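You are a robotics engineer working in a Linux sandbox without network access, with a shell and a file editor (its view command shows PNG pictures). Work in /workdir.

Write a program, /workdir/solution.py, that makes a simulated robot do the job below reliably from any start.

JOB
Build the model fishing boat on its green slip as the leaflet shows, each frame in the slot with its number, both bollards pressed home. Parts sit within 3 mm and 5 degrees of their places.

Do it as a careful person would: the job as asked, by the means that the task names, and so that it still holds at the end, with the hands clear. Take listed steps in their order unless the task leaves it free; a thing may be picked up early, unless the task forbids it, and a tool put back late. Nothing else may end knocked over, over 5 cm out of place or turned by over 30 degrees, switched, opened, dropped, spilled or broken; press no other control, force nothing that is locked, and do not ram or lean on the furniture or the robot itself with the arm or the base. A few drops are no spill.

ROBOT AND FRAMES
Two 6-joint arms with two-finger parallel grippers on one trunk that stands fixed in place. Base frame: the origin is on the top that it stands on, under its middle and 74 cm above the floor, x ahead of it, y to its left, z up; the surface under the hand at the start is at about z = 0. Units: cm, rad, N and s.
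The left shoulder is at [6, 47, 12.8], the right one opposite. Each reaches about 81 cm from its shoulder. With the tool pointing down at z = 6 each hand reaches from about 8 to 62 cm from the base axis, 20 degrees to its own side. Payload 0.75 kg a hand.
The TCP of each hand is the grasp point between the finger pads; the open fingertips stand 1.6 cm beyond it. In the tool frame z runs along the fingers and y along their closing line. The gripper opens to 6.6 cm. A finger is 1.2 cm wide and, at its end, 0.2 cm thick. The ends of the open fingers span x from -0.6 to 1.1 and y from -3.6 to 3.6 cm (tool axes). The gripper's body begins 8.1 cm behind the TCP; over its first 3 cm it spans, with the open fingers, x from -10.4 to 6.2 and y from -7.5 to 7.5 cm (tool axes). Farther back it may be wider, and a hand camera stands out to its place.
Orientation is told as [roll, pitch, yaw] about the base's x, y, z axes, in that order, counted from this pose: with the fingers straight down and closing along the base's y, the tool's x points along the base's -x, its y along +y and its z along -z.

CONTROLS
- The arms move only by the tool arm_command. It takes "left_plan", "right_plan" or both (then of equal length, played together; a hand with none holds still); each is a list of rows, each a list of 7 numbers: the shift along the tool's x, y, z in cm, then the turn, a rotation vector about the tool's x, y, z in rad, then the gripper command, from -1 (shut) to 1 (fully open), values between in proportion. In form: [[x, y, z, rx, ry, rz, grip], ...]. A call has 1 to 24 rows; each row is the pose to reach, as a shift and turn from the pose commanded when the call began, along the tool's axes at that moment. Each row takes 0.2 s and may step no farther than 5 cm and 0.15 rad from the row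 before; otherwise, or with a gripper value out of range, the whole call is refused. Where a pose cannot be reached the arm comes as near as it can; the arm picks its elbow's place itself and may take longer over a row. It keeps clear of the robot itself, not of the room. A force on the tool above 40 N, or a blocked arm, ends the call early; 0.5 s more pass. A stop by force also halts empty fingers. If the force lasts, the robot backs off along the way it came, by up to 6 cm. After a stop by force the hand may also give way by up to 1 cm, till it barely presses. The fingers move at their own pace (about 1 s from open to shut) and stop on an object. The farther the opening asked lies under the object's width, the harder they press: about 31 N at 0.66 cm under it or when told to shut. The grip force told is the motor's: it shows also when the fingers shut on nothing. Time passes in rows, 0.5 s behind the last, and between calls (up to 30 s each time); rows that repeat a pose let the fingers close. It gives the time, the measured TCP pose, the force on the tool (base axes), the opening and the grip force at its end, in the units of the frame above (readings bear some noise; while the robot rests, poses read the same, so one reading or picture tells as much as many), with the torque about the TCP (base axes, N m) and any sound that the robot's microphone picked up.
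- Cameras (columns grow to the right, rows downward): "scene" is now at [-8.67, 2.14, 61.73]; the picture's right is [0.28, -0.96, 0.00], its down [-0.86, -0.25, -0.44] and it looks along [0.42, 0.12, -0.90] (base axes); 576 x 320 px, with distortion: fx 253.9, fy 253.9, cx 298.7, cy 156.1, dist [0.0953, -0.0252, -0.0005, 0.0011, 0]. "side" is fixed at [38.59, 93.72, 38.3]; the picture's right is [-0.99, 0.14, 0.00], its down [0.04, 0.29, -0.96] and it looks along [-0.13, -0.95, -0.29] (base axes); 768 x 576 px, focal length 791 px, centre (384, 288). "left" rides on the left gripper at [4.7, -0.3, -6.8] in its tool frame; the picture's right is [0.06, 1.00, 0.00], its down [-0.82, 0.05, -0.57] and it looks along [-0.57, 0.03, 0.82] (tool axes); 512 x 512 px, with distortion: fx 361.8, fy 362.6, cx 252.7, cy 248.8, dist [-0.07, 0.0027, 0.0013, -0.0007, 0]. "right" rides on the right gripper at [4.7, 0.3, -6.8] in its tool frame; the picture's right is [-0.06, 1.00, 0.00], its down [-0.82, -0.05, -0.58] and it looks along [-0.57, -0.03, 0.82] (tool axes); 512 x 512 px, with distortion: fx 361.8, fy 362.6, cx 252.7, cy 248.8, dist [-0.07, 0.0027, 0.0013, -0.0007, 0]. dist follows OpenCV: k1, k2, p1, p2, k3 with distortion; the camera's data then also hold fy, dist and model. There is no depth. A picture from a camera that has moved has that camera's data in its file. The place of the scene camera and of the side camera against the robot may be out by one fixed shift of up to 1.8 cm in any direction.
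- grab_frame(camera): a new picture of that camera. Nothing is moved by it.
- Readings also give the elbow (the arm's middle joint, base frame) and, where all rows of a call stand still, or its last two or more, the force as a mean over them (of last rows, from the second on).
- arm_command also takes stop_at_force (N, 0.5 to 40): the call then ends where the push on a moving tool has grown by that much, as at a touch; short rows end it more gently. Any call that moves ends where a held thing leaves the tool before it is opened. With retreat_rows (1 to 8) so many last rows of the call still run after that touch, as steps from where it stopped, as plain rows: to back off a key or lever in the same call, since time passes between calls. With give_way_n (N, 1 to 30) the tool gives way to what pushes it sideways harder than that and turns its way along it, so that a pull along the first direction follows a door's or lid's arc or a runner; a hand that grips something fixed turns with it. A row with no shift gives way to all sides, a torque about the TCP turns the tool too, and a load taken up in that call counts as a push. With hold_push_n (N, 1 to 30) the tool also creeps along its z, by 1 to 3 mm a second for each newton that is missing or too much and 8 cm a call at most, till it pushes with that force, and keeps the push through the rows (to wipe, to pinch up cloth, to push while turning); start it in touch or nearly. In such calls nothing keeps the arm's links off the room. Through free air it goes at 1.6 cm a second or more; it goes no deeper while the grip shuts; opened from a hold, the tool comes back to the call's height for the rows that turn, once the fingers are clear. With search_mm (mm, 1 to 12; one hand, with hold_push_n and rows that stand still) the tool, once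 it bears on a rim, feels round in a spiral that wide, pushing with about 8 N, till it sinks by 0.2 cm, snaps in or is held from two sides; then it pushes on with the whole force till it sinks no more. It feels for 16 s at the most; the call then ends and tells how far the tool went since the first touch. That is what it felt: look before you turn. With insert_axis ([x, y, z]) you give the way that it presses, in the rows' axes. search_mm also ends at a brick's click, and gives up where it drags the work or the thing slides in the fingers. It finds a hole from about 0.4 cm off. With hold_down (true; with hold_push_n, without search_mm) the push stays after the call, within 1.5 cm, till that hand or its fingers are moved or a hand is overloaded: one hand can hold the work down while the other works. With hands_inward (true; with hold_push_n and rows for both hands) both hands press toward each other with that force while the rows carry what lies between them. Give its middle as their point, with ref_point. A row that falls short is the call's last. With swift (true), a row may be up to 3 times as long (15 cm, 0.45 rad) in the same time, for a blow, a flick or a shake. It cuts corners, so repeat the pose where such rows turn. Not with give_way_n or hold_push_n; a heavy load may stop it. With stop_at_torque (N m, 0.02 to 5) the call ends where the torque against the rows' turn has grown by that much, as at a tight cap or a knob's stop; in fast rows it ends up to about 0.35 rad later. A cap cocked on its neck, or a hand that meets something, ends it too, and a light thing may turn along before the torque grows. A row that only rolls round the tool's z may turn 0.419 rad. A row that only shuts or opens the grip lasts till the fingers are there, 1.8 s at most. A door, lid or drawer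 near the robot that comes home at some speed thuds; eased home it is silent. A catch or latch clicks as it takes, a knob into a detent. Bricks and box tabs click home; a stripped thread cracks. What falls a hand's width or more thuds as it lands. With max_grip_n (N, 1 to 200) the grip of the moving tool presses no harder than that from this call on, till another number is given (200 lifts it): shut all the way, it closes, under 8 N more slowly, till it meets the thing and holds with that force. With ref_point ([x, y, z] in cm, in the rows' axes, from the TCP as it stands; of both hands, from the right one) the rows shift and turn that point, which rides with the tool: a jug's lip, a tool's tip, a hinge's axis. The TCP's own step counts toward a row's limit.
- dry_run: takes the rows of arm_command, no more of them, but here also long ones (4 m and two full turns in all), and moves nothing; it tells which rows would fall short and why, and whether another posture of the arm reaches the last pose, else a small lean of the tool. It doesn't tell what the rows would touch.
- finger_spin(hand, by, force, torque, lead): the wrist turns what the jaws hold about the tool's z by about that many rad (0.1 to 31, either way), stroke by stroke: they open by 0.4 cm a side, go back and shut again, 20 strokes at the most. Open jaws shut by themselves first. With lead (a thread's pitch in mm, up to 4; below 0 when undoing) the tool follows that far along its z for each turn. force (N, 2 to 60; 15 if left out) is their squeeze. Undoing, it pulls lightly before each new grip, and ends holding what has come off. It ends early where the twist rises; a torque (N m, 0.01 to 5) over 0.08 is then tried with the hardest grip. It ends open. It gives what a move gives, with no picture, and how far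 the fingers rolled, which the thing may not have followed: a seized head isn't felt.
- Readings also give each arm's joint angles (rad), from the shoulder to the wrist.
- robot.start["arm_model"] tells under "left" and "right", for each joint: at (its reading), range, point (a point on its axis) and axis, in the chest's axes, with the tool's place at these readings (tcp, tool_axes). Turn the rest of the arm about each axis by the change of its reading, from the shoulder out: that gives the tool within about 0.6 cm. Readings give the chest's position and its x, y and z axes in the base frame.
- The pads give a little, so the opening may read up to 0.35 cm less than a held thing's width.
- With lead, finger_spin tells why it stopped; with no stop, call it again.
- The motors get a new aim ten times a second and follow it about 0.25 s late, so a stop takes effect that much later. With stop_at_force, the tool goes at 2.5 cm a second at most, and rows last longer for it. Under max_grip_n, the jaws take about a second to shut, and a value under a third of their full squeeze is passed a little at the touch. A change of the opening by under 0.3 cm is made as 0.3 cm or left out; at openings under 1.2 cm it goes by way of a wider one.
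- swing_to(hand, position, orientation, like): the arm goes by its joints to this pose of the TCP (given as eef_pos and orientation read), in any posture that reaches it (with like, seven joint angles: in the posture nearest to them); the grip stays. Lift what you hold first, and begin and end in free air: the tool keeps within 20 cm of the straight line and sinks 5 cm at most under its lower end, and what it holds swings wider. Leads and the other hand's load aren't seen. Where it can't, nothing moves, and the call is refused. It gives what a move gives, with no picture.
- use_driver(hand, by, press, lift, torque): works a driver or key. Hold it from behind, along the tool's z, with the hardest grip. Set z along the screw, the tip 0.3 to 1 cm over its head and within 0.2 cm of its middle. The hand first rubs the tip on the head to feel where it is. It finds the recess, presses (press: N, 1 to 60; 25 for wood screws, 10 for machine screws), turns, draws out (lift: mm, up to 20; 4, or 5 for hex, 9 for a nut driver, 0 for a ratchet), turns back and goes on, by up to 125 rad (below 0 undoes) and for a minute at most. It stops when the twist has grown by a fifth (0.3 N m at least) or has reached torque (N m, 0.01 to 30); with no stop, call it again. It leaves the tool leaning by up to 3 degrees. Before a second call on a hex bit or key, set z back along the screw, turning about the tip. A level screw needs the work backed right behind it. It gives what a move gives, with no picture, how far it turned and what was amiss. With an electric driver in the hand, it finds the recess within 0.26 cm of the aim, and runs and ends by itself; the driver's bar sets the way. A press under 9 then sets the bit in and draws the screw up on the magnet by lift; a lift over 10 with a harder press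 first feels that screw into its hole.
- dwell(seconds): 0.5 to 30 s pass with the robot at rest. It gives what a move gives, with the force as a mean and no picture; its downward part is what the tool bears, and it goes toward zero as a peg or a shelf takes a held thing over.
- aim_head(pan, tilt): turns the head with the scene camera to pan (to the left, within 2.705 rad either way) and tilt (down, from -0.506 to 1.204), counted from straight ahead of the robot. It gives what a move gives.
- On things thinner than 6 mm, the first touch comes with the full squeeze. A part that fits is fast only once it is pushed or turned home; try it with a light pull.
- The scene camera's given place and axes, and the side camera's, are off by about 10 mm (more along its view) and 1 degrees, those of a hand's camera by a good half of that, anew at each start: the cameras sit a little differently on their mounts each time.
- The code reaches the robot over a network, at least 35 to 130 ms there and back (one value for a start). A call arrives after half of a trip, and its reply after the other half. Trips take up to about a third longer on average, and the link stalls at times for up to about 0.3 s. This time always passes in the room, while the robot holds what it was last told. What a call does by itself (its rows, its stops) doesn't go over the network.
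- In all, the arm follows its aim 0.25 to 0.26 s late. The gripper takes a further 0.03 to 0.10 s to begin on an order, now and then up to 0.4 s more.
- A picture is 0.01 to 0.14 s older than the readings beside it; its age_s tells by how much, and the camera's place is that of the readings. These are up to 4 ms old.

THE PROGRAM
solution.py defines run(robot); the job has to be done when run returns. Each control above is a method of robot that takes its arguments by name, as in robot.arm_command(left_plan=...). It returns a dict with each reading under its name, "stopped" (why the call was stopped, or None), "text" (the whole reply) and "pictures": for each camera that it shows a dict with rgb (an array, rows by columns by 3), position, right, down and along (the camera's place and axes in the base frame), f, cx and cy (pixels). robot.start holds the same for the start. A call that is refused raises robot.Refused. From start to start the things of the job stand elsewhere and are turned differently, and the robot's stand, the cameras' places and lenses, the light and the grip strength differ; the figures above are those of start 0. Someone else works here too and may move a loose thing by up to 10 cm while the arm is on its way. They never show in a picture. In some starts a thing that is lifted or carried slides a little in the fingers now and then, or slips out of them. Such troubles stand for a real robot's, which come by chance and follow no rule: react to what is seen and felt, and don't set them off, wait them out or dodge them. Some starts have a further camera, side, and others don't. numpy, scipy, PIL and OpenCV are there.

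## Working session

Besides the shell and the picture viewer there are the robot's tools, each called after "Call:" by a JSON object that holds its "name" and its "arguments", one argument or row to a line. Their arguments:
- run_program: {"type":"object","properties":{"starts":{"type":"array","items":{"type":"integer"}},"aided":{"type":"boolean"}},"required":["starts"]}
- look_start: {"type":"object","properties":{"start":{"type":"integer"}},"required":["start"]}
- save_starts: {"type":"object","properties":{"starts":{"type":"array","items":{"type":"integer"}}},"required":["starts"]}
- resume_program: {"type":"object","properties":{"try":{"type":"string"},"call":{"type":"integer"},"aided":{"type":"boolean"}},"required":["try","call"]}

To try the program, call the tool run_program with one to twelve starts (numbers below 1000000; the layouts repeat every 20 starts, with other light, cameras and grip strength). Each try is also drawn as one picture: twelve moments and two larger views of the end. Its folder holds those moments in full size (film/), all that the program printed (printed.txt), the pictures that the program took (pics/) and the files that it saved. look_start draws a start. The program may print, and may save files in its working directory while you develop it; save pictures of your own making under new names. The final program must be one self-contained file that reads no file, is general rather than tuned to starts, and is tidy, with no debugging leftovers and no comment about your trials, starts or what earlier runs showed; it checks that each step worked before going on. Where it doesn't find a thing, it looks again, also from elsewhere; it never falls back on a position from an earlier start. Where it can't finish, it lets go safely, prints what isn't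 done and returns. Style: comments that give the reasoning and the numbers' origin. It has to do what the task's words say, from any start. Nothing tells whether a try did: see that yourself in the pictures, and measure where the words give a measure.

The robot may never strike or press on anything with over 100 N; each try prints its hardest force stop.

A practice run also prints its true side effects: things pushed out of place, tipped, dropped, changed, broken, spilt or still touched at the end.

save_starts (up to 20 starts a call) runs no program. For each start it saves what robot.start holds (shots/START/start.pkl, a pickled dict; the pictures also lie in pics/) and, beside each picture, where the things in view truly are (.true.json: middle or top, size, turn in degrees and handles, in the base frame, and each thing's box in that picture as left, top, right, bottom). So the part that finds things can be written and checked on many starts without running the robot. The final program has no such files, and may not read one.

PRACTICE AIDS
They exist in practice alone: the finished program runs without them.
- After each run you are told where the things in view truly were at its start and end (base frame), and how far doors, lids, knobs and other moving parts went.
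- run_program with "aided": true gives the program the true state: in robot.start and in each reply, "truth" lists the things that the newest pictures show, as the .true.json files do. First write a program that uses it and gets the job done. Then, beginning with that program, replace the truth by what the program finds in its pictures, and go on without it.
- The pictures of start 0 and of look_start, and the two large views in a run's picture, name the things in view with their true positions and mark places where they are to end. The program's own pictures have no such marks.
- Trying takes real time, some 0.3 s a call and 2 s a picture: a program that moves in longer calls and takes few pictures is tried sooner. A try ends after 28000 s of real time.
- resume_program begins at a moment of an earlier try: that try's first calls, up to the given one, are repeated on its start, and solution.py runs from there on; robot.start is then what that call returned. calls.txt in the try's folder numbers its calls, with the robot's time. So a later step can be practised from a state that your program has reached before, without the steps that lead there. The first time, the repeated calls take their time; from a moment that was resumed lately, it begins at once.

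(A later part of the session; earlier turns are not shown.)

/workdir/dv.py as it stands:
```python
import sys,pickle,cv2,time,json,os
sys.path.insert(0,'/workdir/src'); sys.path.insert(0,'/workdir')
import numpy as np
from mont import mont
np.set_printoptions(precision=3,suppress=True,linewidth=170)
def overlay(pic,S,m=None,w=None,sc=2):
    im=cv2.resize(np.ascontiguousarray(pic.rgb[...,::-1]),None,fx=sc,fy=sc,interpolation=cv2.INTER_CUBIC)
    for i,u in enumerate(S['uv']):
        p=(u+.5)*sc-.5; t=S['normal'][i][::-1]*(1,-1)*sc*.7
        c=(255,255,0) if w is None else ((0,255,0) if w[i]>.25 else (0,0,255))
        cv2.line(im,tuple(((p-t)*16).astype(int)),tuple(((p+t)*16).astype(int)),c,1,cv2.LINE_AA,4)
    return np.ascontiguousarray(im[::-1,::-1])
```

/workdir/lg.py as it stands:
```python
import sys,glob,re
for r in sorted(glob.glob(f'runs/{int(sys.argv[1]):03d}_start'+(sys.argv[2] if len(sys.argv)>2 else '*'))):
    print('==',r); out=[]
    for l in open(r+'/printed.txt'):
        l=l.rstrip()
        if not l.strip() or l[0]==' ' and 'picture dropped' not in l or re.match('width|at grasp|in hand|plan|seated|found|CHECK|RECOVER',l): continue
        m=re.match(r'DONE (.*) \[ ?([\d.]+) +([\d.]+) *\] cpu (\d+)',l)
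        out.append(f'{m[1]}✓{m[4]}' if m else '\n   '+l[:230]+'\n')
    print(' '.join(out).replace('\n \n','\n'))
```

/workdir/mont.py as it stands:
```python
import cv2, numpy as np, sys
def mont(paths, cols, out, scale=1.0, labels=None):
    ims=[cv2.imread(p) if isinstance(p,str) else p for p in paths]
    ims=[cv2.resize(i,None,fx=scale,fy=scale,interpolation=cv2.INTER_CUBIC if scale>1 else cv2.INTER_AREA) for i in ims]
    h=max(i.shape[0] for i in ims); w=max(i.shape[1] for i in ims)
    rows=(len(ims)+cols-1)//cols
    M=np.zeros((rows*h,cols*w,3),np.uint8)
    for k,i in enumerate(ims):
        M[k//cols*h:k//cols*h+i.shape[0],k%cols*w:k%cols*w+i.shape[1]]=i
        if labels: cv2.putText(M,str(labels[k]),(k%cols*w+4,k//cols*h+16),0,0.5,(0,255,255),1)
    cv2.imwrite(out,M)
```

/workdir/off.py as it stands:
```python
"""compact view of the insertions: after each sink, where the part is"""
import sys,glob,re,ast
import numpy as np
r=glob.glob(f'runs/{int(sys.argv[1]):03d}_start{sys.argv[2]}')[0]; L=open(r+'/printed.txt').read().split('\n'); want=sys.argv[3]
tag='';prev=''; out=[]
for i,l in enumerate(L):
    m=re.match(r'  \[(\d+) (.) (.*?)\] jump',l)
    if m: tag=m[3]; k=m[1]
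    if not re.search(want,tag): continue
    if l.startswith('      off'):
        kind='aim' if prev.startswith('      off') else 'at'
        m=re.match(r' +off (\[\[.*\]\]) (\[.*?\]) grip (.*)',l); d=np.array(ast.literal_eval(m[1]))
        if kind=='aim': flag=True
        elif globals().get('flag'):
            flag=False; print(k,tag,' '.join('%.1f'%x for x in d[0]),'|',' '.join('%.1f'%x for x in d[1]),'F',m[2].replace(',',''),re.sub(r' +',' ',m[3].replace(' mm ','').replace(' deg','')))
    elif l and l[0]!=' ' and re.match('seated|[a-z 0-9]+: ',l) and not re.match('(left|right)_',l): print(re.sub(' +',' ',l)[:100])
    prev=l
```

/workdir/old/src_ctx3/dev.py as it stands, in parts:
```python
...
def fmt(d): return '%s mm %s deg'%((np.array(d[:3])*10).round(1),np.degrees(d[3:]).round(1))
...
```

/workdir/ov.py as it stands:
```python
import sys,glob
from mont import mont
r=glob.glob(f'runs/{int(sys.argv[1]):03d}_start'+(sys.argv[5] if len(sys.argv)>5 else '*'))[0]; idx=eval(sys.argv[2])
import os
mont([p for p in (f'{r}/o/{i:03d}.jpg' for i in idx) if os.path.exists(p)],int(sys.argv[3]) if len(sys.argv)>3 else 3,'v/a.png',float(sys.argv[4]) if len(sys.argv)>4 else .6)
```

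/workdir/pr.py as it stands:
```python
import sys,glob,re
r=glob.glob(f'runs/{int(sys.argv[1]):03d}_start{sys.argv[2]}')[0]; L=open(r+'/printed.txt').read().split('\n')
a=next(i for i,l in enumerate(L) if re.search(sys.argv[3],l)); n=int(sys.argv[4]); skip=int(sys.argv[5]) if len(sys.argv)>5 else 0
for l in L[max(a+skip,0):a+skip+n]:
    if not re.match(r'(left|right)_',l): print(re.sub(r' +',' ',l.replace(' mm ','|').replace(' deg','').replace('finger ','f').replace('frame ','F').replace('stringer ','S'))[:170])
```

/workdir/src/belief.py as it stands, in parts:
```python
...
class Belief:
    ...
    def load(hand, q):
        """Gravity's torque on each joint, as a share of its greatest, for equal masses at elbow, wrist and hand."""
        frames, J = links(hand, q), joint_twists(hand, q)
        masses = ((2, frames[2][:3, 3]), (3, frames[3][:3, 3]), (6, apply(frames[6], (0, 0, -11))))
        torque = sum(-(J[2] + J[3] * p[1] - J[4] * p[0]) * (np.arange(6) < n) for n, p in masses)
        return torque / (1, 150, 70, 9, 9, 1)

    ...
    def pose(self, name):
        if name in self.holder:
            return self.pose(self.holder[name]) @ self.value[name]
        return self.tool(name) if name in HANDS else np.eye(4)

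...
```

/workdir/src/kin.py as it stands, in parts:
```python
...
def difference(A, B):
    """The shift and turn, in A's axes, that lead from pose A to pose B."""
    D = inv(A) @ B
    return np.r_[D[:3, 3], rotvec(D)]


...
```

View /workdir/v/b.png

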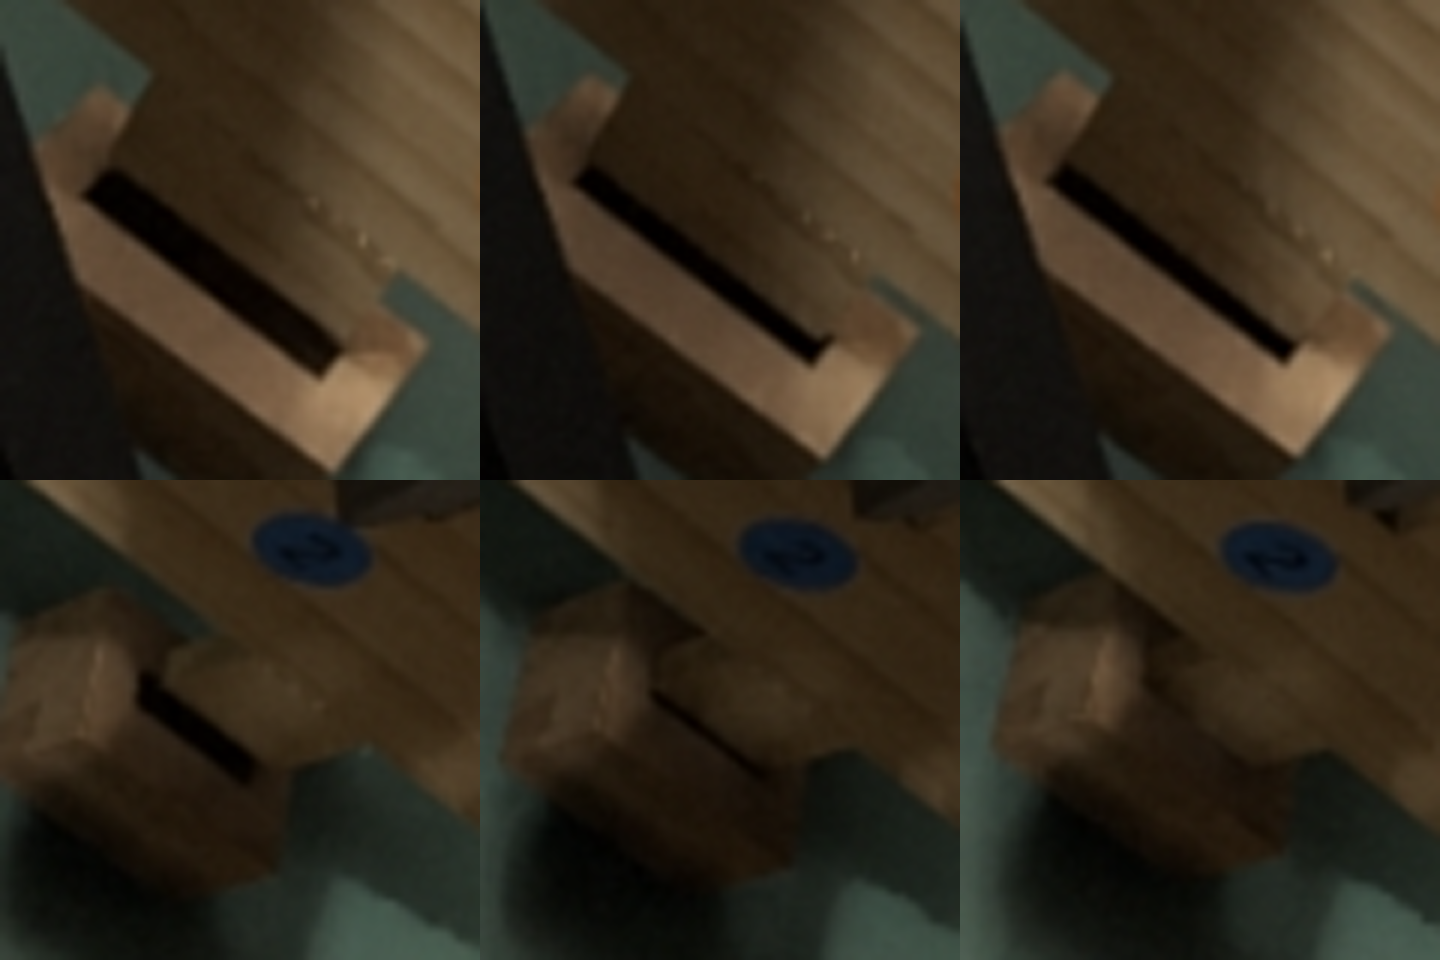

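View /workdir/v/a.png

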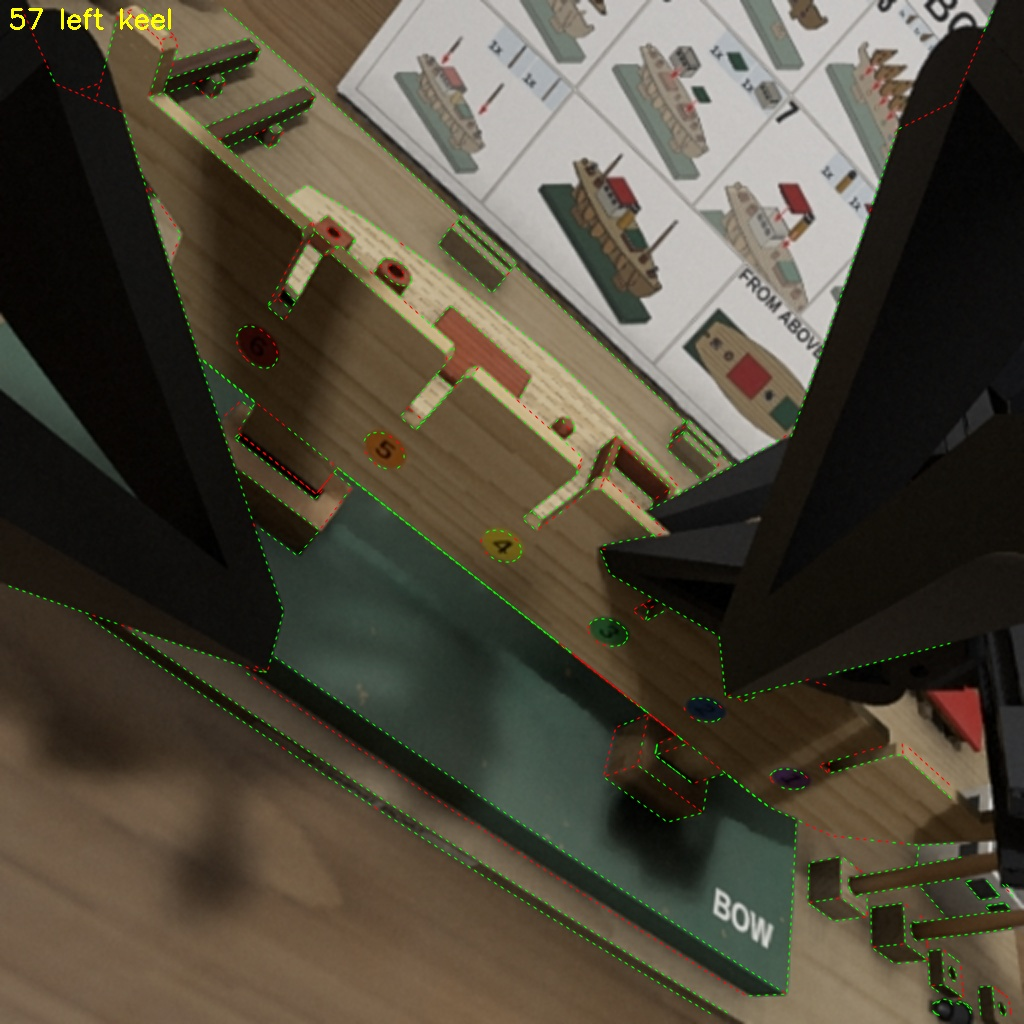

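```bash
cd /workdir && python off.py 029 101 deck | head -70; ls runs/029_start101/film
```

```text
279 deck -1.3 -0.5 1.6 | -0.2 -0.2 17.0 F [0.9 1.7 6.6] [-0. 0.4 0.5][ 2.3 0.2 -0.2]
284 deck -0.6 -0.6 1.8 | -0.8 -0.2 17.7 F [1.9 3.1 7.4] [0.1 0.8 1.5][ 4.5 -0.6 -0.1]
289 deck 2.4 0.4 1.8 | 1.0 0.8 17.8 F [0.2 2.9 10.1] [-0. 1.6 1.7][ 6.9 -1. -0.1]
deck: it has turned in the fingers
298 deck 0.1 -0.5 6.7 | 3.5 -0.3 16.4 F [0.4 -1.7 9.0] [-0.2 0.1 0.2][ 0.7 -0.1 -0.2]
302 deck -0.6 -0.5 -0.6 | 2.9 0.1 18.4 F [0.7 0.2 12.5] [-0.2 1.2 -0.4][ 3.8 -0.3 -0.2]
308 deck -0.5 0.1 2.1 | -2.8 0.2 10.0 F [-5.1 -6.8 -2.5] [-0.2 1.3 -1.7][ 5.3 -0.7 -0.2]
309 deck -0.0 -0.0 -5.7 | 7.1 0.3 8.0 F [-0.2 0.7 15.6] [-0.2 2.3 -1.8][ 7.9 -0.6 -0.3]
deck: the right arm stopped short: stopped in row 9 (right hand): the held thing left the tool; the 
316 deck -0.6 -1.7 -4.3 | -0.0 -0.0 28.0 F [-1.1 -5.8 7.8] [-0.4 1.2 1. ][ 5.5 0.3 -0.1]
319 deck 1.5 -1.7 -4.2 | 2.0 -0.1 28.4 F [-1.0 -0.3 12.9] [-0.9 3.7 2.1][22.5 1.1 0.3]
deck: it has turned in the fingers
329 deck 1.4 0.3 12.2 | 1.7 0.3 8.3 F [0.9 -0.1 3.0] [-0.2 -0.2 0.3][-0.4 0.1 0.1]
333 deck -0.8 0.7 14.2 | 1.1 0.8 9.1 F [0.9 0.7 2.4] [-0.2 -0.4 0.3][-1.1 0.1 0.3]
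337 deck 0.3 0.3 12.2 | 0.9 0.3 9.0 F [1.8 3.6 2.5] [-0.1 -0.5 0.3][-1.1 -0. 0.1]
341 deck -0.0 0.7 12.4 | 0.9 0.7 9.0 F [-0.2 0.4 2.3] [-0.2 -0.4 0.4][-1. 0.2 0.4]
345 deck 0.7 1.0 14.5 | 0.1 1.0 13.8 F [-1.5 -1.8 7.6] [-0. -0.4 0.4][-0.4 -0.1 0.2]
349 deck -0.6 0.9 14.3 | 1.3 1.0 8.5 F [0.7 0.2 2.8] [-0.1 -0.5 0.2][-1. 0.1 0.3]
deck: it does not go in
358 deck -0.4 0.3 15.6 | 0.2 0.4 7.9 F [-0.9 0.8 2.6] [-0. -0.4 0.2][-0.9 -0.3 -0. ]
362 deck 1.2 1.3 15.6 | 0.8 1.3 9.0 F [1.4 1.0 3.3] [ 0. -0.4 0.2][-1.1 -0.7 0. ]
366 deck 0.8 1.3 15.7 | 0.6 1.4 7.9 F [0.0 0.8 3.7] [ 0.1 -0.6 0.2][-1.8 -0.6 -0. ]
370 deck 0.3 1.5 15.6 | 0.1 1.6 7.6 F [0.5 -0.1 2.2] [-0.1 -0.4 -0. ][-1.2 -0.5 0.1]
375 deck -0.5 0.8 15.8 | 0.1 0.9 7.1 F [0.6 1.0 3.5] [ 0.2 -0.7 0.1][-1.8 -0.8 -0. ]
379 deck 0.2 0.8 15.6 | -0.3 0.9 7.2 F [-0.6 0.4 2.7] [ 0. -0.5 -0.2][-1.4 -0.5 0.1]
deck: it does not go in
388 deck -1.4 0.8 14.6 | -0.2 0.8 7.3 F [0.7 1.3 3.5] [ 0. -0.4 0.2][-1. 0. 0.1]
392 deck 0.6 0.7 14.5 | 1.0 0.8 10.0 F [1.4 1.0 3.7] [ 0. -0.3 0.3][-1.1 -0.2 0.4]
397 deck -1.6 1.6 15.3 | -0.6 1.6 14.3 F [-1.7 -1.4 8.7] [ 0.1 -0.4 0.3][-0.6 -0.3 0.1]
402 deck -0.2 1.6 16.2 | 0.5 1.7 7.4 F [0.6 1.7 2.7] [-0. -0.5 0.2][-1.3 -0.2 0.2]
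408 deck 0.6 -0.2 15.1 | 0.3 -0.0 4.9 F [-3.5 -5.1 -1.2] [-0.5 0. 0.6][-1.3 -0.3 0.5]
413 deck 0.6 1.1 16.0 | 0.4 1.2 8.6 F [0.2 0.5 3.7] [-0.4 0.1 0.6][-0.9 -0.3 0.1]
deck: it does not go in
422 deck 3.6 1.3 13.8 | 1.1 1.3 17.0 F [-0.7 2.2 14.6] [-0. 0.4 0.2][ 1.5 -0.2 -0.1]
426 deck 0.2 0.3 8.1 | 0.1 0.3 6.0 F [0.7 1.7 2.6] [-0.1 0. 0.1][ 0.3 -0.2 0.2]
427 deck 0.8 1.2 1.2 | 0.5 1.2 2.7 F [0.0 2.2 12.4] [-0.2 0.3 0.2][ 0.9 -0.2 0.1]
428 deck 1.3 1.5 1.1 | 1.0 1.6 2.6 F [-0.8 1.7 16.4] [-0.4 0.5 0.3][1.9 0.4 0.1]
deck: it does not go down
00_0s.png
01_62s.png
02_147s.png
03_229s.png
04_360s.png
05_682s.png
06_846s.png
07_1165s.png
08_1441s.png
09_1781s.png
10_2434s.png
11_2578s.png
```

View /workdir/runs/029_start101/film.png

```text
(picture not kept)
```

```bash
cd /workdir && cat > tr.py <<'EOF'
"""tr.py RUN START part from to step: believed pose of a part before each picture"""
import os; os.environ['OMP_NUM_THREADS']='1'; os.environ['OPENBLAS_NUM_THREADS']='1'
from dv import *
from dev import *
import glob
r=glob.glob(f'runs/{int(sys.argv[1]):03d}_start'+sys.argv[2])[0]; last=None
for k in range(int(sys.argv[4]),int(sys.argv[5]),int(sys.argv[6])):
    if not os.path.exists(f'{r}/o/{k:03d}.pkl'): continue
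    data,hand,b=pickle.load(open(f'{r}/o/{k:03d}.pkl','rb'))
    if sys.argv[3] not in b.holder: continue
    d=difference(np.eye(4),b.pose(sys.argv[3]))
    if last is None or np.abs((d-last)*(1,1,1,10,10,10)).max()>0.06: print(k,hand[0],fmt(d)); last=d
EOF
python tr.py 29 101 keel 76 432 1; python ov.py 29 "[276,430]" 2 0.8 101
```

```text
76 l [ 0.3  0.6 49. ] mm [-0.   0.2 -0.1] deg
77 l [-1.3 -0.4 48.6] mm [-0.1  1.   0.3] deg
78 r [-0.7  0.5 48.6] mm [0.3 1.  0.2] deg
79 l [ 0.4  0.3 49. ] mm [-0.  -0.2  0. ] deg
90 l [ 0.3  0.6 49.5] mm [-0.3 -1.3 -0. ] deg
92 l [ 0.4  0.4 49.1] mm [ 0.  -0.7  0. ] deg
95 l [-0.7  0.2 48.7] mm [0.2 0.6 0.2] deg
103 l [-0.3  0.3 49. ] mm [0.2 0.2 0. ] deg
123 r [ 0.1  0.3 49.1] mm [ 0.1 -0.2  0. ] deg
133 r [ 0.3 -0.1 49.2] mm [0.1 0.3 0. ] deg
166 l [ 0.1  0.3 49.2] mm [0.  1.1 0. ] deg
167 r [ 0.2  0.1 49.4] mm [-0.1 -0.5 -0. ] deg
170 l [ 0.1  0.1 49.1] mm [0. 1. 0.] deg
172 r [-0.   0.3 49.2] mm [ 0.   0.5 -0. ] deg
175 r [ 0.   0.3 49.2] mm [-0.   0.1 -0. ] deg
178 l [ 0.1  0.5 49.3] mm [ 0.1  0.9 -0. ] deg
179 r [ 0.2  0.4 49.1] mm [ 0.   0.5 -0. ] deg
183 r [ 0.3  0.2 49.3] mm [-0.1 -0.8 -0. ] deg
188 l [ 0.2  0.3 49.1] mm [ 0.  -0.5 -0. ] deg
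202 r [ 0.4  0.  49.4] mm [0.1 0.5 0. ] deg
203 r [ 0.5 -0.1 49.5] mm [ 0.1 -1.2 -0. ] deg
206 r [ 0.5 -0.2 49.5] mm [ 0.1 -0.7 -0. ] deg
217 l [ 0.5 -0.1 49.3] mm [ 0.1 -0.4 -0. ] deg
241 r [ 0.4  0.1 49.5] mm [ 0.  -1.1 -0. ] deg
244 r [ 0.3  0.1 49.4] mm [ 0.  -0.7 -0. ] deg
258 r [ 0.5 -0.  49.1] mm [ 0.1 -0.4 -0. ] deg
269 r [ 1.4 -0.  49.1] mm [ 0.1  0.5 -0.1] deg
270 l [ 1.2 -0.1 49. ] mm [0.1 0.1 0.1] deg
272 r [ 1.5 -0.3 48.4] mm [ 0.  -1.   0.4] deg
273 r [ 0.5 -0.2 47.8] mm [-0.  -1.2  0.3] deg
274 r [ 0.3 -0.  48.7] mm [ 0.3 -1.1 -0.2] deg
276 l [ 0.6  0.2 45.5] mm [ 0.4 -1.8  0.2] deg
277 l [ 1.3  0.4 47.2] mm [ 1.4 -4.9 -0.7] deg
278 l [ 1.3  0.1 47.9] mm [ 1.3 -3.1 -1. ] deg
280 r [ 1.  -0.2 49. ] mm [ 1.7 -1.9 -0.9] deg
282 l [ 1.5 -0.2 48.4] mm [ 0.9 -2.8 -0.6] deg
285 r [ 0.7  0.3 49.4] mm [ 2.1 -0.8 -0.5] deg
287 l [ 1.7 -0.2 48.7] mm [ 0.7 -2.7 -0.4] deg
288 l [ 0.4 -0.3 47.2] mm [ 0.6 -2.5 -0.1] deg
290 r [ 0.  -0.3 48.3] mm [ 1.7 -1.1  0. ] deg
292 r [ 0.5 -0.5 47.4] mm [ 0.8 -2.3 -0.2] deg
295 l [-0.3 -0.6 47.1] mm [-0.4 -2.8 -0.2] deg
296 l [ 0.3  0.  45.9] mm [-0.2 -3.   0.7] deg
297 l [ 0.5  0.2 46.1] mm [-0.4 -2.3 -0.8] deg
299 r [ 0.4  0.1 46.4] mm [ 0.5 -2.5 -1.4] deg
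301 l [ 0.9  0.8 46.4] mm [ 0.4 -3.5 -0.4] deg
303 r [ 0.9  1.7 47.1] mm [ 1.2 -3.1 -1.1] deg
305 l [ 0.6  2.2 47.6] mm [ 1.5 -2.9 -0.7] deg
307 l [-0.1  2.5 47.7] mm [ 1.8 -0.   0.3] deg
308 l [-0.2  2.  47.8] mm [2.1 0.4 0. ] deg
309 l [-0.6  2.4 48.1] mm [2.7 0.4 0.5] deg
310 r [-2.1  3.3 47.8] mm [ 2.7 -0.2 -1.3] deg
314 l [ 2.5  8.7 42.5] mm [ 3.4 -1.9  1.5] deg
315 l [ 2.3  9.  44.3] mm [ 3.4 -1.1  2.3] deg
325 l [ 3.2 15.5 49.4] mm [ 1.1 -4.3 -0.4] deg
326 l [ 3.3 14.7 49.7] mm [ 1.9 -4.4 -0.8] deg
327 l [ 1.1 15.5 49.2] mm [ 0.1 -2.2  0. ] deg
332 l [ 1.  15.2 48.9] mm [-0.  -2.6  0.1] deg
342 r [ 0.9 15.  48.9] mm [-0.  -3.   0.1] deg
348 l [ 1.5 14.8 49.1] mm [-0.3 -3.4  0.4] deg
355 l [ 1.  14.6 48.9] mm [-0.7 -2.1 -0.6] deg
356 l [ 1.9 14.7 48.8] mm [-0.2 -3.4  0.4] deg
374 l [ 2.1 14.9 49. ] mm [ 0.2 -3.1  0.4] deg
395 l [ 1.5 14.7 49.5] mm [-0.3 -2.8  0.2] deg
396 l [ 1.5 14.6 49. ] mm [-0.5 -2.1  0.2] deg
397 l [ 1.2 14.5 48.7] mm [-0.4 -1.6  0.1] deg
398 r [ 1.5 14.7 48.6] mm [-0.  -1.2 -0.1] deg
400 l [ 2.  14.7 48.5] mm [-0.3 -2.6  0.3] deg
405 l [ 5.5 15.8 46.2] mm [ 2.9 -6.8  0.6] deg
406 l [ 1.7 14.4 48.6] mm [ 1.9 -3.8  0.4] deg
407 l [ 0.9 13.6 47.8] mm [ 0.5 -3.2 -0. ] deg
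408 l [ 1.  13.5 47.4] mm [ 0.5 -3.9  0.1] deg
411 l [ 0.7 13.4 47.3] mm [-0.4 -3.1 -0. ] deg
412 l [ 1.5 13.5 47. ] mm [ 0.4 -3.3  0. ] deg
416 r [ 1.6 13.4 47.3] mm [-0.  -3.3  0.3] deg
419 l [ 1.4 13.2 47.2] mm [ 0.4 -3.  -0. ] deg
422 l [ 1.  13.  47.3] mm [ 0.5 -2.1 -0. ] deg
```

View /workdir/v/a.png

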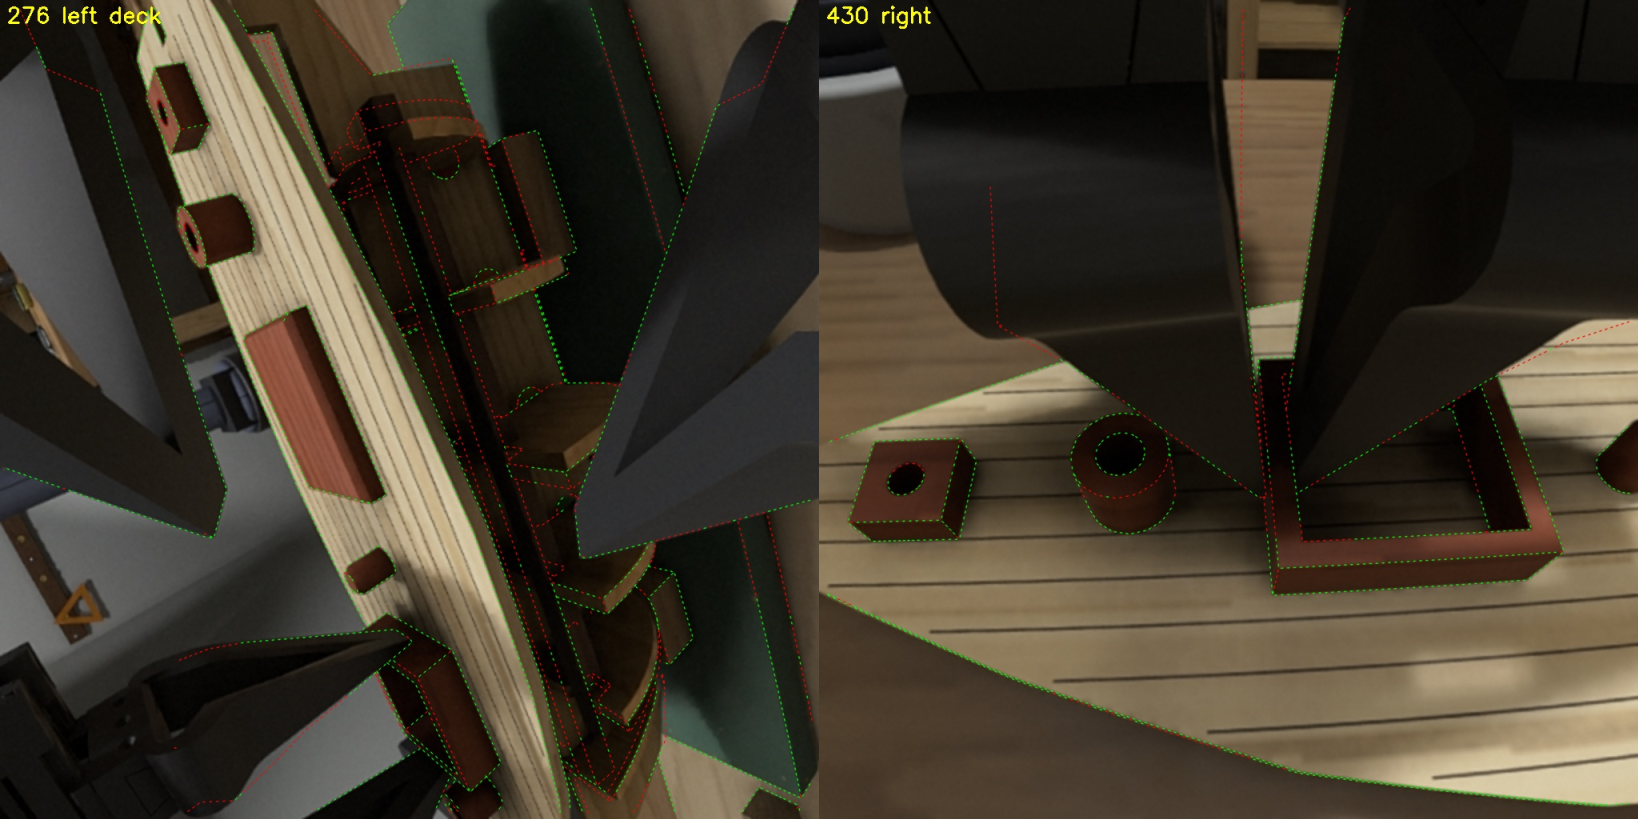

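```bash
cd /workdir && python ov.py 29 "[297,314,326,355,387,420]" 3 0.6 101
```

```text
(no output)
```

View /workdir/v/a.png

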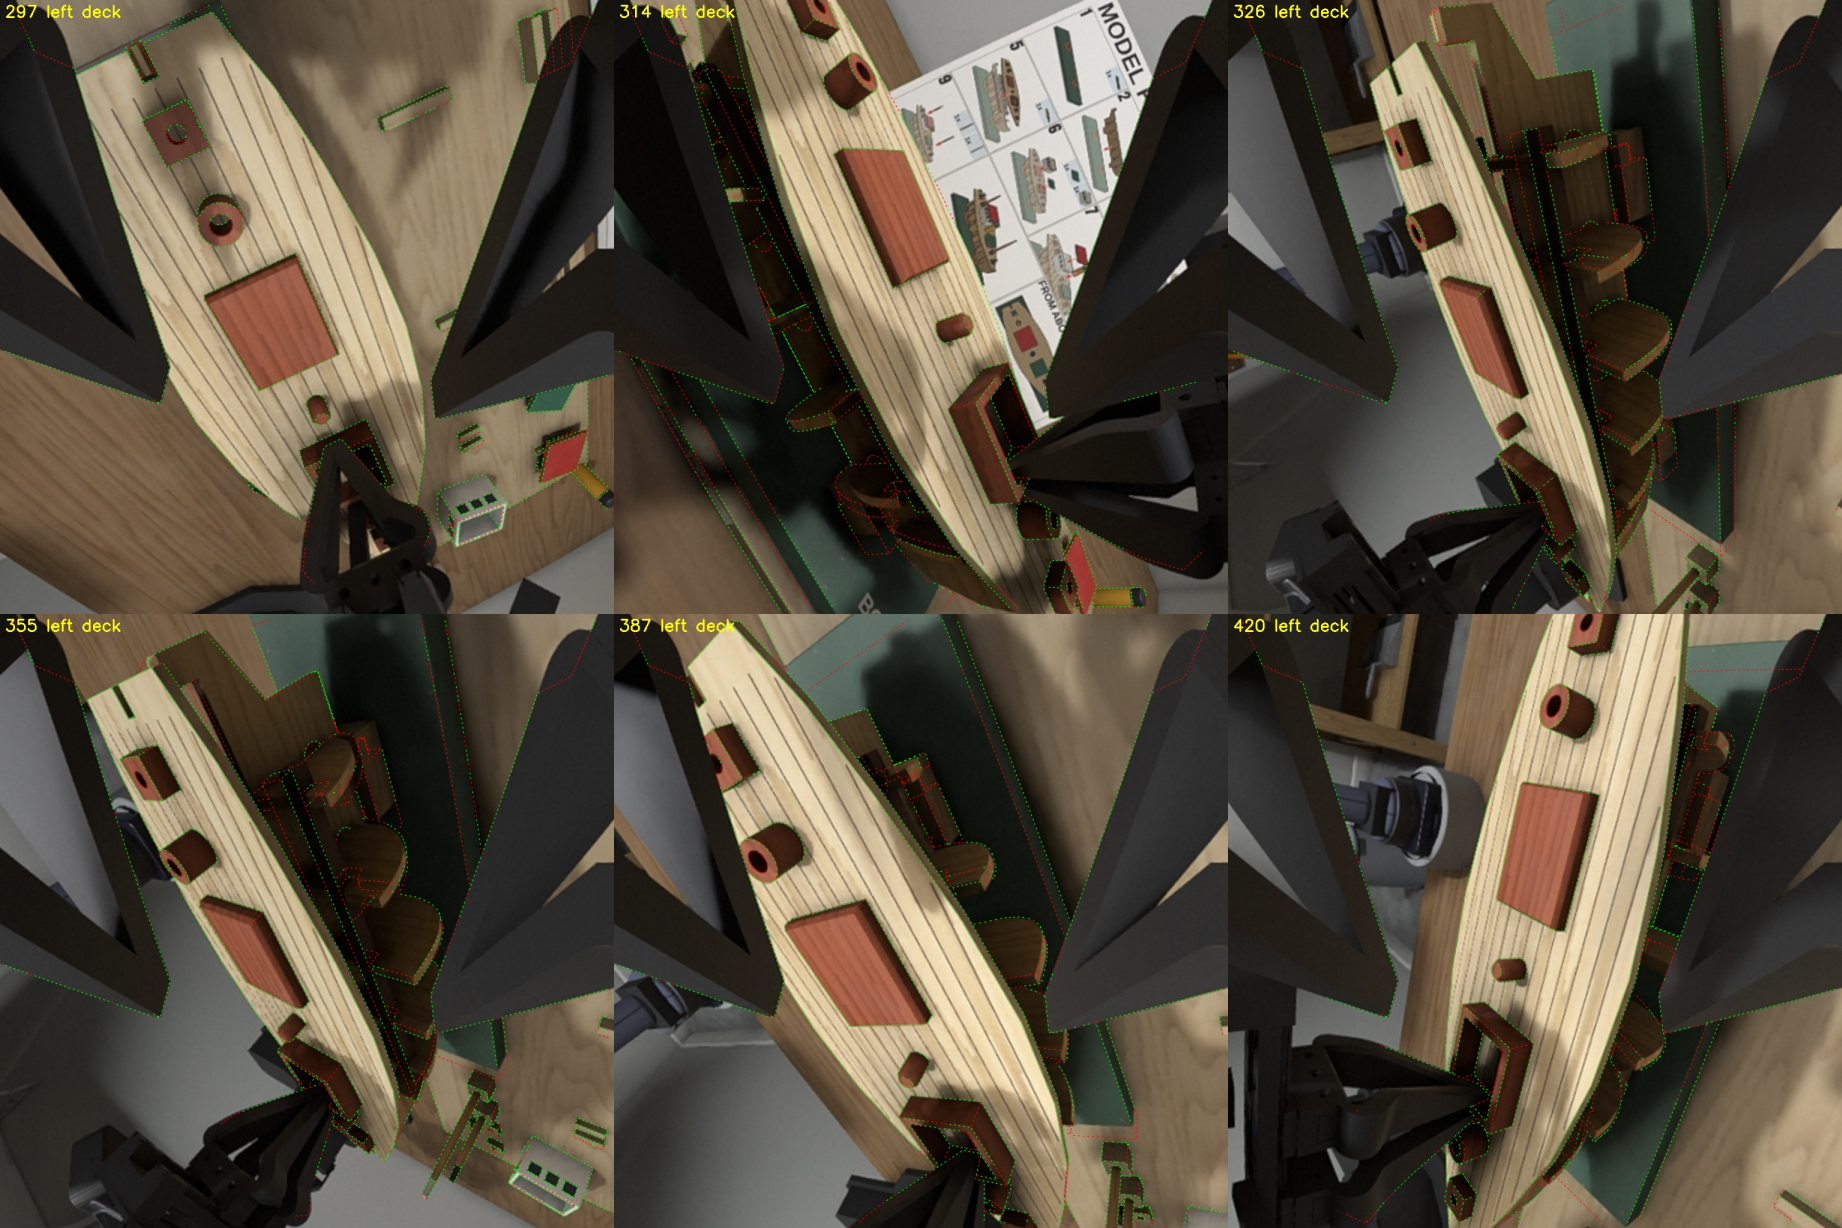

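```bash
cd /workdir && python lg.py 029 100; python pr.py 029 100 "frame 6: it is not" 16 -6;  grep -n "frame 5: it\|bollard.: it is" runs/029_start1{00,18}/printed.txt
```

```text
== runs/029_start100

   BEGUN 42 [-23.1  -5. ]
 keel✓57 frame 1✓69 frame 2✓80 frame 3✓94 frame 4✓100 
   frame 5: it is not where it was
 frame 5✓114 
   frame 6: it is not where it was
   frame 6: it is not where it was
   frame 6: it is not where it was
   frame 6: it is not where it was
   frame 6: it is not where it was
   frame 6: it is not where it was
   frame 6: it is not where it was
   FAILED frame 6 [23.72 89.94] cpu 126
   NOT DONE ['frame 6', 'stringer 1', 'stringer 2', 'deck', 'wheelhouse', 'hatch', 'funnel', 'roof', 'bollard 1', 'bollard 2', 'tall mast', 'short mast']

seated F5 [ 0.1 -0.4 -0.1]|[-0.3 -0.3 0.1] [0.014 0.012 0.019 0.003 0.005 0.002]
DONE F5 [0.04 0.39] cpu 114
CHECKPOINT frame5 call 554
plan F6 left 0.77 put 0.39 [-1.4 0. 3.8] [ 0.26 0. -0.97] [0.97 0. 0.26]
 [151 l F6] jump 0.8 F6:0.41/39
 [152 l F6] jump 0.3 F6:0.35/40
F6: it is not where it was
RECOVER F6
CHECKPOINT trouble2 call 560
 [153 l F6] jump 0.8 
plan F6 left 0.77 put 0.39 [-1.4 0. 3.8] [ 0.26 0. -0.97] [0.97 0. 0.26]
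 [154 l F6] jump 0.6 F6:0.37/38
F6: it is not where it was
RECOVER F6
CHECKPOINT trouble3 call 572
 [155 l F6] jump 0.4 
runs/029_start100/printed.txt:307:frame 5: it is not where it was
```

```bash
cd /workdir && python ov.py 29 "[151,152,153]" 3 0.6 100; cp v/a.png v/b.png; python lg.py 029 103; grep -n "refuted\|found" runs/029_start103/printed.txt | head -20; python pr.py 029 103 "refuted" 14 -8
```

```text
== runs/029_start103

   refuted bollard 1 [ -4.6 -43.9   1.1]
   refuted bollard 2 [ -6.4 -13.2   1. ]
   refuted bollard 1 [  0.1 -10.6   3.6]
   refuted bollard 1 [ -7.7 -41.5   0.6]
   refuted bollard 1 [-12.2 -46.3   0.6]
   STOP [-0.16  0.23  1.23 -0.44  1.68 -1.61] [-0.16  0.35  1.08 -0.35  1.73 -1.78] t: 301.7
   left_eef_pos: [27.22, 45.45, 26.91]
   left_orientation: [-0.298, 0.485, 0.193]
   left_contact_force: [4.3, -0.4, 0.4]
   left_moment: [0.12, -0.1, -0.02]
   left_width: 6.6
   left_finger_force: 0.1
   left_joint angles: [-0.202, -0.215, 0.0, 1.772, 0.333, 2.049, 0.148]
   left_elbow: [5.4, 46.91, 43.4]
   right_eef_pos: [49.42, -60.56, 24.5]
   right_orientation: [0.077, 0.332, 1.581]
   right_contact_force: [0.3,
   GIVE UP the right arm stopped short: None
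   NOT DONE ['keel', 'frame 1', 'frame 2', 'frame 3', 'frame 4', 'frame 5', 'frame 6', 'stringer 1', 'stringer 2', 'deck', 'wheelhouse', 'hatch', 'funnel', 'roof', 'bollard 1', 'bollard 2', 'tall mast', 'short mast']

35:found roof 0.76 [ 18.4 -39.7   1.5] [-0.03  0.    1.  ]
40:found hatch 0.63 [  8.3 -29.3   1.5] [-0.02  0.01  1.  ]
46:found funnel 0.74 [  7.4 -37.1   3.8] [0.03 0.02 1.  ]
52:refuted bollard 1 [ -4.6 -43.9   1.1]
59:refuted bollard 2 [ -6.4 -13.2   1. ]
77:found wheelhouse 0.72 [ 20.5 -24.5   3. ] [0. 0. 1.]
105:refuted bollard 1 [  0.1 -10.6   3.6]
135:found bollard 2 0.7 [ -5.1 -44.1   0.6] [1.   0.01 0.07]
165:refuted bollard 1 [ -7.7 -41.5   0.6]
171:refuted bollard 1 [-12.2 -46.3   0.6]
 funnel edge 0.97/64 merit 0.74 [0. 0. 1.] [ 7.5 -37.1 3.7]
 [13 r ] jump 0.9 
found funnel 0.74 [ 7.4 -37.1 3.8] [0.03 0.02 1. ]
 [14 r ] jump 1.2 
 bollard 1 edge 0.74/27 merit 0.46 [1. 0. 0.1] [ -5.1 -44.1 0.6]
 bollard 1 edge 0.69/35 merit 0.39 [ 0. 0. -1.] [ -4.6 -43.8 1.1]
 bollard 1 edge 0.91/34 merit 0.53 [-0. -0.1 -1. ] [ -4.7 -43.8 1.1]
 [15 r ] jump 0.7 bollard 1:0.52/29
refuted bollard 1 [ -4.6 -43.9 1.1]
 [16 r ] jump 0.9 
 bollard 2 edge 0.54/24 merit 0.31 [1. 0. 0.1] [ -7. -12.9 0.7]
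 bollard 2 edge 0.39/31 merit 0.20 [ 0. 0. -1.] [ -6.9 -13.2 1. ]
 bollard 2 edge 0.09/34 merit 0.02 [ 0. 0. -1.] [ -6.3 -14.6 1.1]
 bollard 2 edge 0.15/27 merit 0.06 [ 0. -0. -1.] [ -6.4 -13.2 1. ]
```

View /workdir/v/b.png

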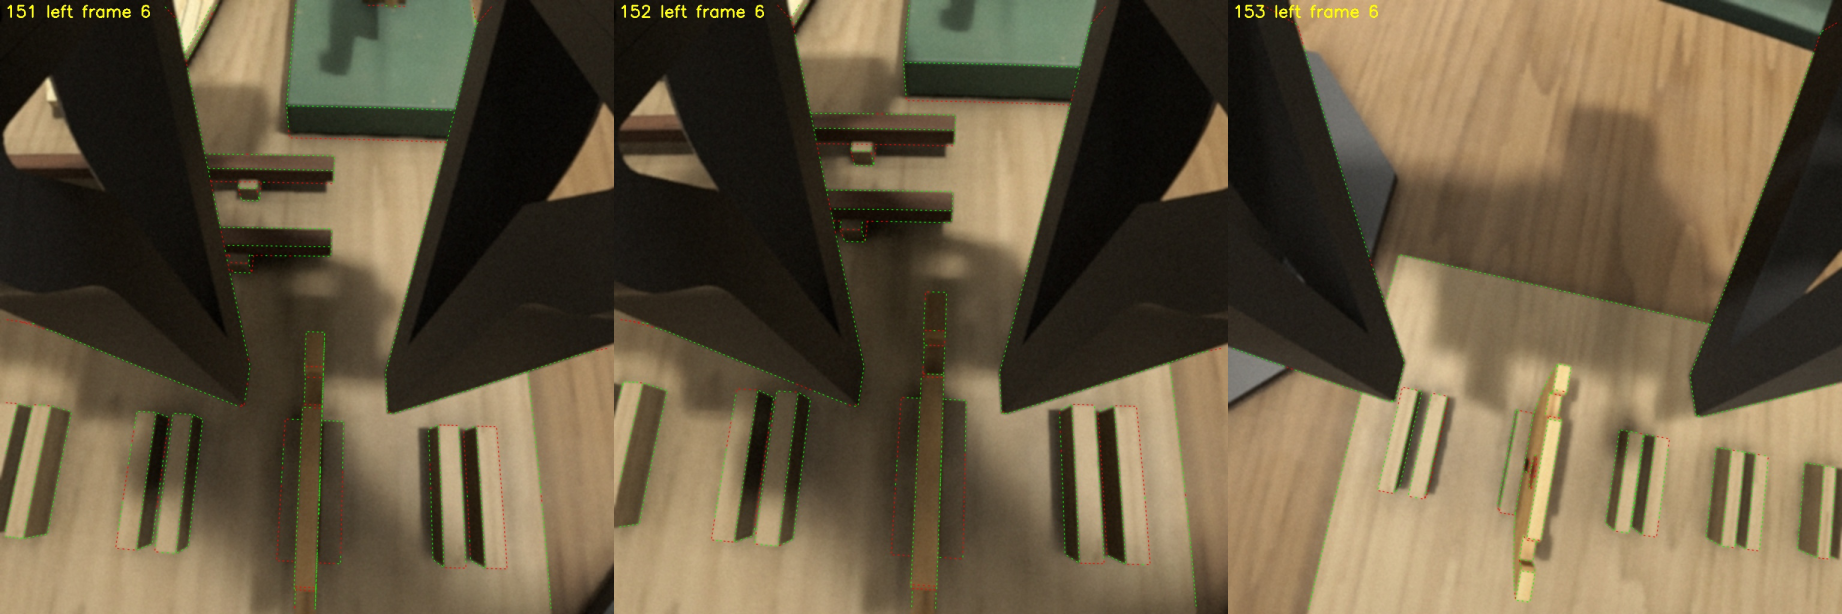

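```bash
cd /workdir && python pr.py 029 103 "refuted bollard 2" 125 -2 | grep -v "edge 0.[0-4]" | cut -c1-100 | head -70; python ov.py 29 "[14,15,16,17]" 4 0.47 103
```

```text
 [17 r ] jump 0.8 bollard 2:0.35/37
refuted bollard 2 [ -6.4 -13.2 1. ]
 [18 r ] jump 0.6 
 wheelhouse edge 0.88/242 merit 0.62 [ 0. 0. -1.] [ 20.5 -24.5 3.1]
 wheelhouse edge 0.97/244 merit 0.72 [0. 0. 1.] [ 20.5 -24.5 3. ]
 bollard 1 edge 0.80/20 merit 0.45 [1. 0. 0.1] [ -5. -44.1 0.6]
 bollard 1 edge 0.56/27 merit 0.30 [ 0. 0. -1.] [ -4.6 -43.9 1.1]
 bollard 2 edge 0.80/20 merit 0.45 [1. 0. 0.1] [ -5. -44.1 0.6]
 bollard 2 edge 0.56/27 merit 0.29 [ 0. 0. -1.] [ -4.6 -43.8 1.1]
 [19 r ] jump 0.6 
 wheelhouse edge 0.80/405 merit 0.52 [ 0. 0. -1.] [ 20.5 -24.5 3.1]
 wheelhouse edge 1.00/416 merit 0.71 [0. 0. 1.] [ 20.5 -24.5 3.1]
 wheelhouse edge 1.00/414 merit 0.72 [0. 0. 1.] [ 20.5 -24.5 3.1]
 [20 r ] jump 0.5 
found wheelhouse 0.72 [ 20.5 -24.5 3. ] [0. 0. 1.]
 [21 r ] jump 0.6 
 bollard 1 edge 0.62/29 merit 0.33 [ 0. 0. -1.] [ -6.9 -12.9 1.1]
 bollard 1 edge 0.79/19 merit 0.44 [1. 0. 0.1] [ -6.6 -13.3 0.5]
 bollard 2 edge 0.69/29 merit 0.36 [ 0. 0. -1.] [ -6.9 -12.9 1.1]
 bollard 2 edge 0.79/19 merit 0.44 [1. 0. 0.1] [ -6.6 -13.3 0.5]
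 [22 r ] jump 0.6 
 bollard 1 edge 0.88/25 merit 0.44 [ 0. 0. -1.] [ -4.7 -44. 1.1]
 bollard 1 edge 0.77/13 merit 0.36 [1. 0. 0.1] [ -4.9 -44.1 0.6]
 bollard 2 edge 0.88/25 merit 0.44 [ 0. 0. -1.] [ -4.7 -44. 1.1]
 bollard 2 edge 0.77/13 merit 0.36 [1. 0. 0.1] [ -4.9 -44.1 0.6]
 [23 r ] jump 0.6 
 bollard 1 edge 0.67/18 merit 0.42 [1. 0. 0.1] [ -5. -44.2 0.6]
 bollard 2 edge 0.67/18 merit 0.42 [1. 0. 0.1] [ -5. -44.2 0.6]
 [24 r ] jump 0.1 
 bollard 1 edge 0.74/27 merit 0.38 [ 0. 0. -1.] [ -6.8 -13. 1.1]
 bollard 1 edge 0.77/22 merit 0.41 [1. 0. 0.1] [ -6.6 -13.3 0.6]
 bollard 1 edge 0.55/11 merit 0.16 [1. 0. 0.1] [ 0.1 -10.6 3.6]
 bollard 2 edge 0.70/27 merit 0.36 [ 0. 0. -1.] [ -6.8 -13. 1.1]
 bollard 2 edge 0.77/22 merit 0.41 [1. 0. 0.1] [ -6.6 -13.3 0.6]
 [25 r ] jump 1.0 F6:0.00/33
 bollard 1 edge 0.50/28 merit 0.28 [ 0. 0. -1.] [ -6.5 -13.2 1.1]
 bollard 1 edge 0.81/26 merit 0.46 [1. 0. 0.1] [ -6.7 -13.3 0.4]
refuted bollard 1 [ 0.1 -10.6 3.6]
 [26 r ] jump 0.4 
 [27 r ] jump 0.6 
 bollard 1 edge 0.75/20 merit 0.38 [1. 0. 0.1] [ -6.6 -13.3 0.6]
 bollard 2 edge 0.75/20 merit 0.38 [1. 0. 0.1] [ -6.6 -13.3 0.6]
 [28 r ] jump 0.5 
 bollard 1 edge 0.70/23 merit 0.44 [ 0. 0. -1.] [ -4.8 -44.1 1.1]
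 bollard 1 edge 0.86/21 merit 0.52 [1. 0. 0.1] [ -5.1 -44.2 0.6]
 bollard 2 edge 0.57/23 merit 0.36 [ 0. 0. -1.] [ -4.8 -44. 1.1]
 bollard 2 edge 0.85/20 merit 0.51 [1. 0. 0.1] [ -5.1 -44.2 0.6]
 [29 r ] jump 1.0 
 [30 r ] jump 0.4 
 bollard 1 edge 0.75/28 merit 0.31 [ 0. 0. -1.] [ -6.8 -13. 1.1]
 bollard 1 edge 0.88/24 merit 0.38 [1. 0. 0.1] [ -6.6 -13.4 0.5]
 bollard 2 edge 0.70/27 merit 0.29 [ 0. 0. -1.] [ -6.8 -13. 1.1]
 bollard 2 edge 0.83/24 merit 0.36 [1. 0. 0.1] [ -6.6 -13.4 0.5]
 [31 r ] jump 0.2 
 bollard 1 edge 0.95/20 merit 0.58 [1. 0. 0.1] [ -5.1 -44.2 0.6]
 bollard 2 edge 0.95/20 merit 0.58 [1. 0. 0.1] [ -5.1 -44.2 0.6]
 [32 r ] jump 0.4 
 bollard 2 edge 0.91/33 merit 0.63 [1. 0. 0.1] [ -5.1 -44.2 0.5]
 bollard 2 edge 1.00/33 merit 0.70 [1. 0. 0.1] [ -5.1 -44.2 0.4]
 [33 r ] jump 0.6 
found bollard 2 0.7 [ -5.1 -44.1 0.6] [1. 0.01 0.07]
 [34 r ] jump 0.2 
 [35 r ] jump 0.4 
 [36 r ] jump 0.4 
 bollard 1 edge 0.57/30 merit 0.22 [ 0. 0. -1.] [ -6.7 -12.8 1.1]
 bollard 1 edge 0.77/22 merit 0.37 [1. 0. 0.1] [ -6.6 -13.3 0.6]
 [37 l ] jump 2.2 keel:0.41/39
 [38 r ] jump 0.5 
 bollard 1 edge 0.73/26 merit 0.31 [ 0. 0. -1.] [ -6.8 -13.2 1.2]
 bollard 1 edge 0.69/13 merit 0.31 [1. 0. 0.1] [ -6.9 -12.9 0.6]
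```

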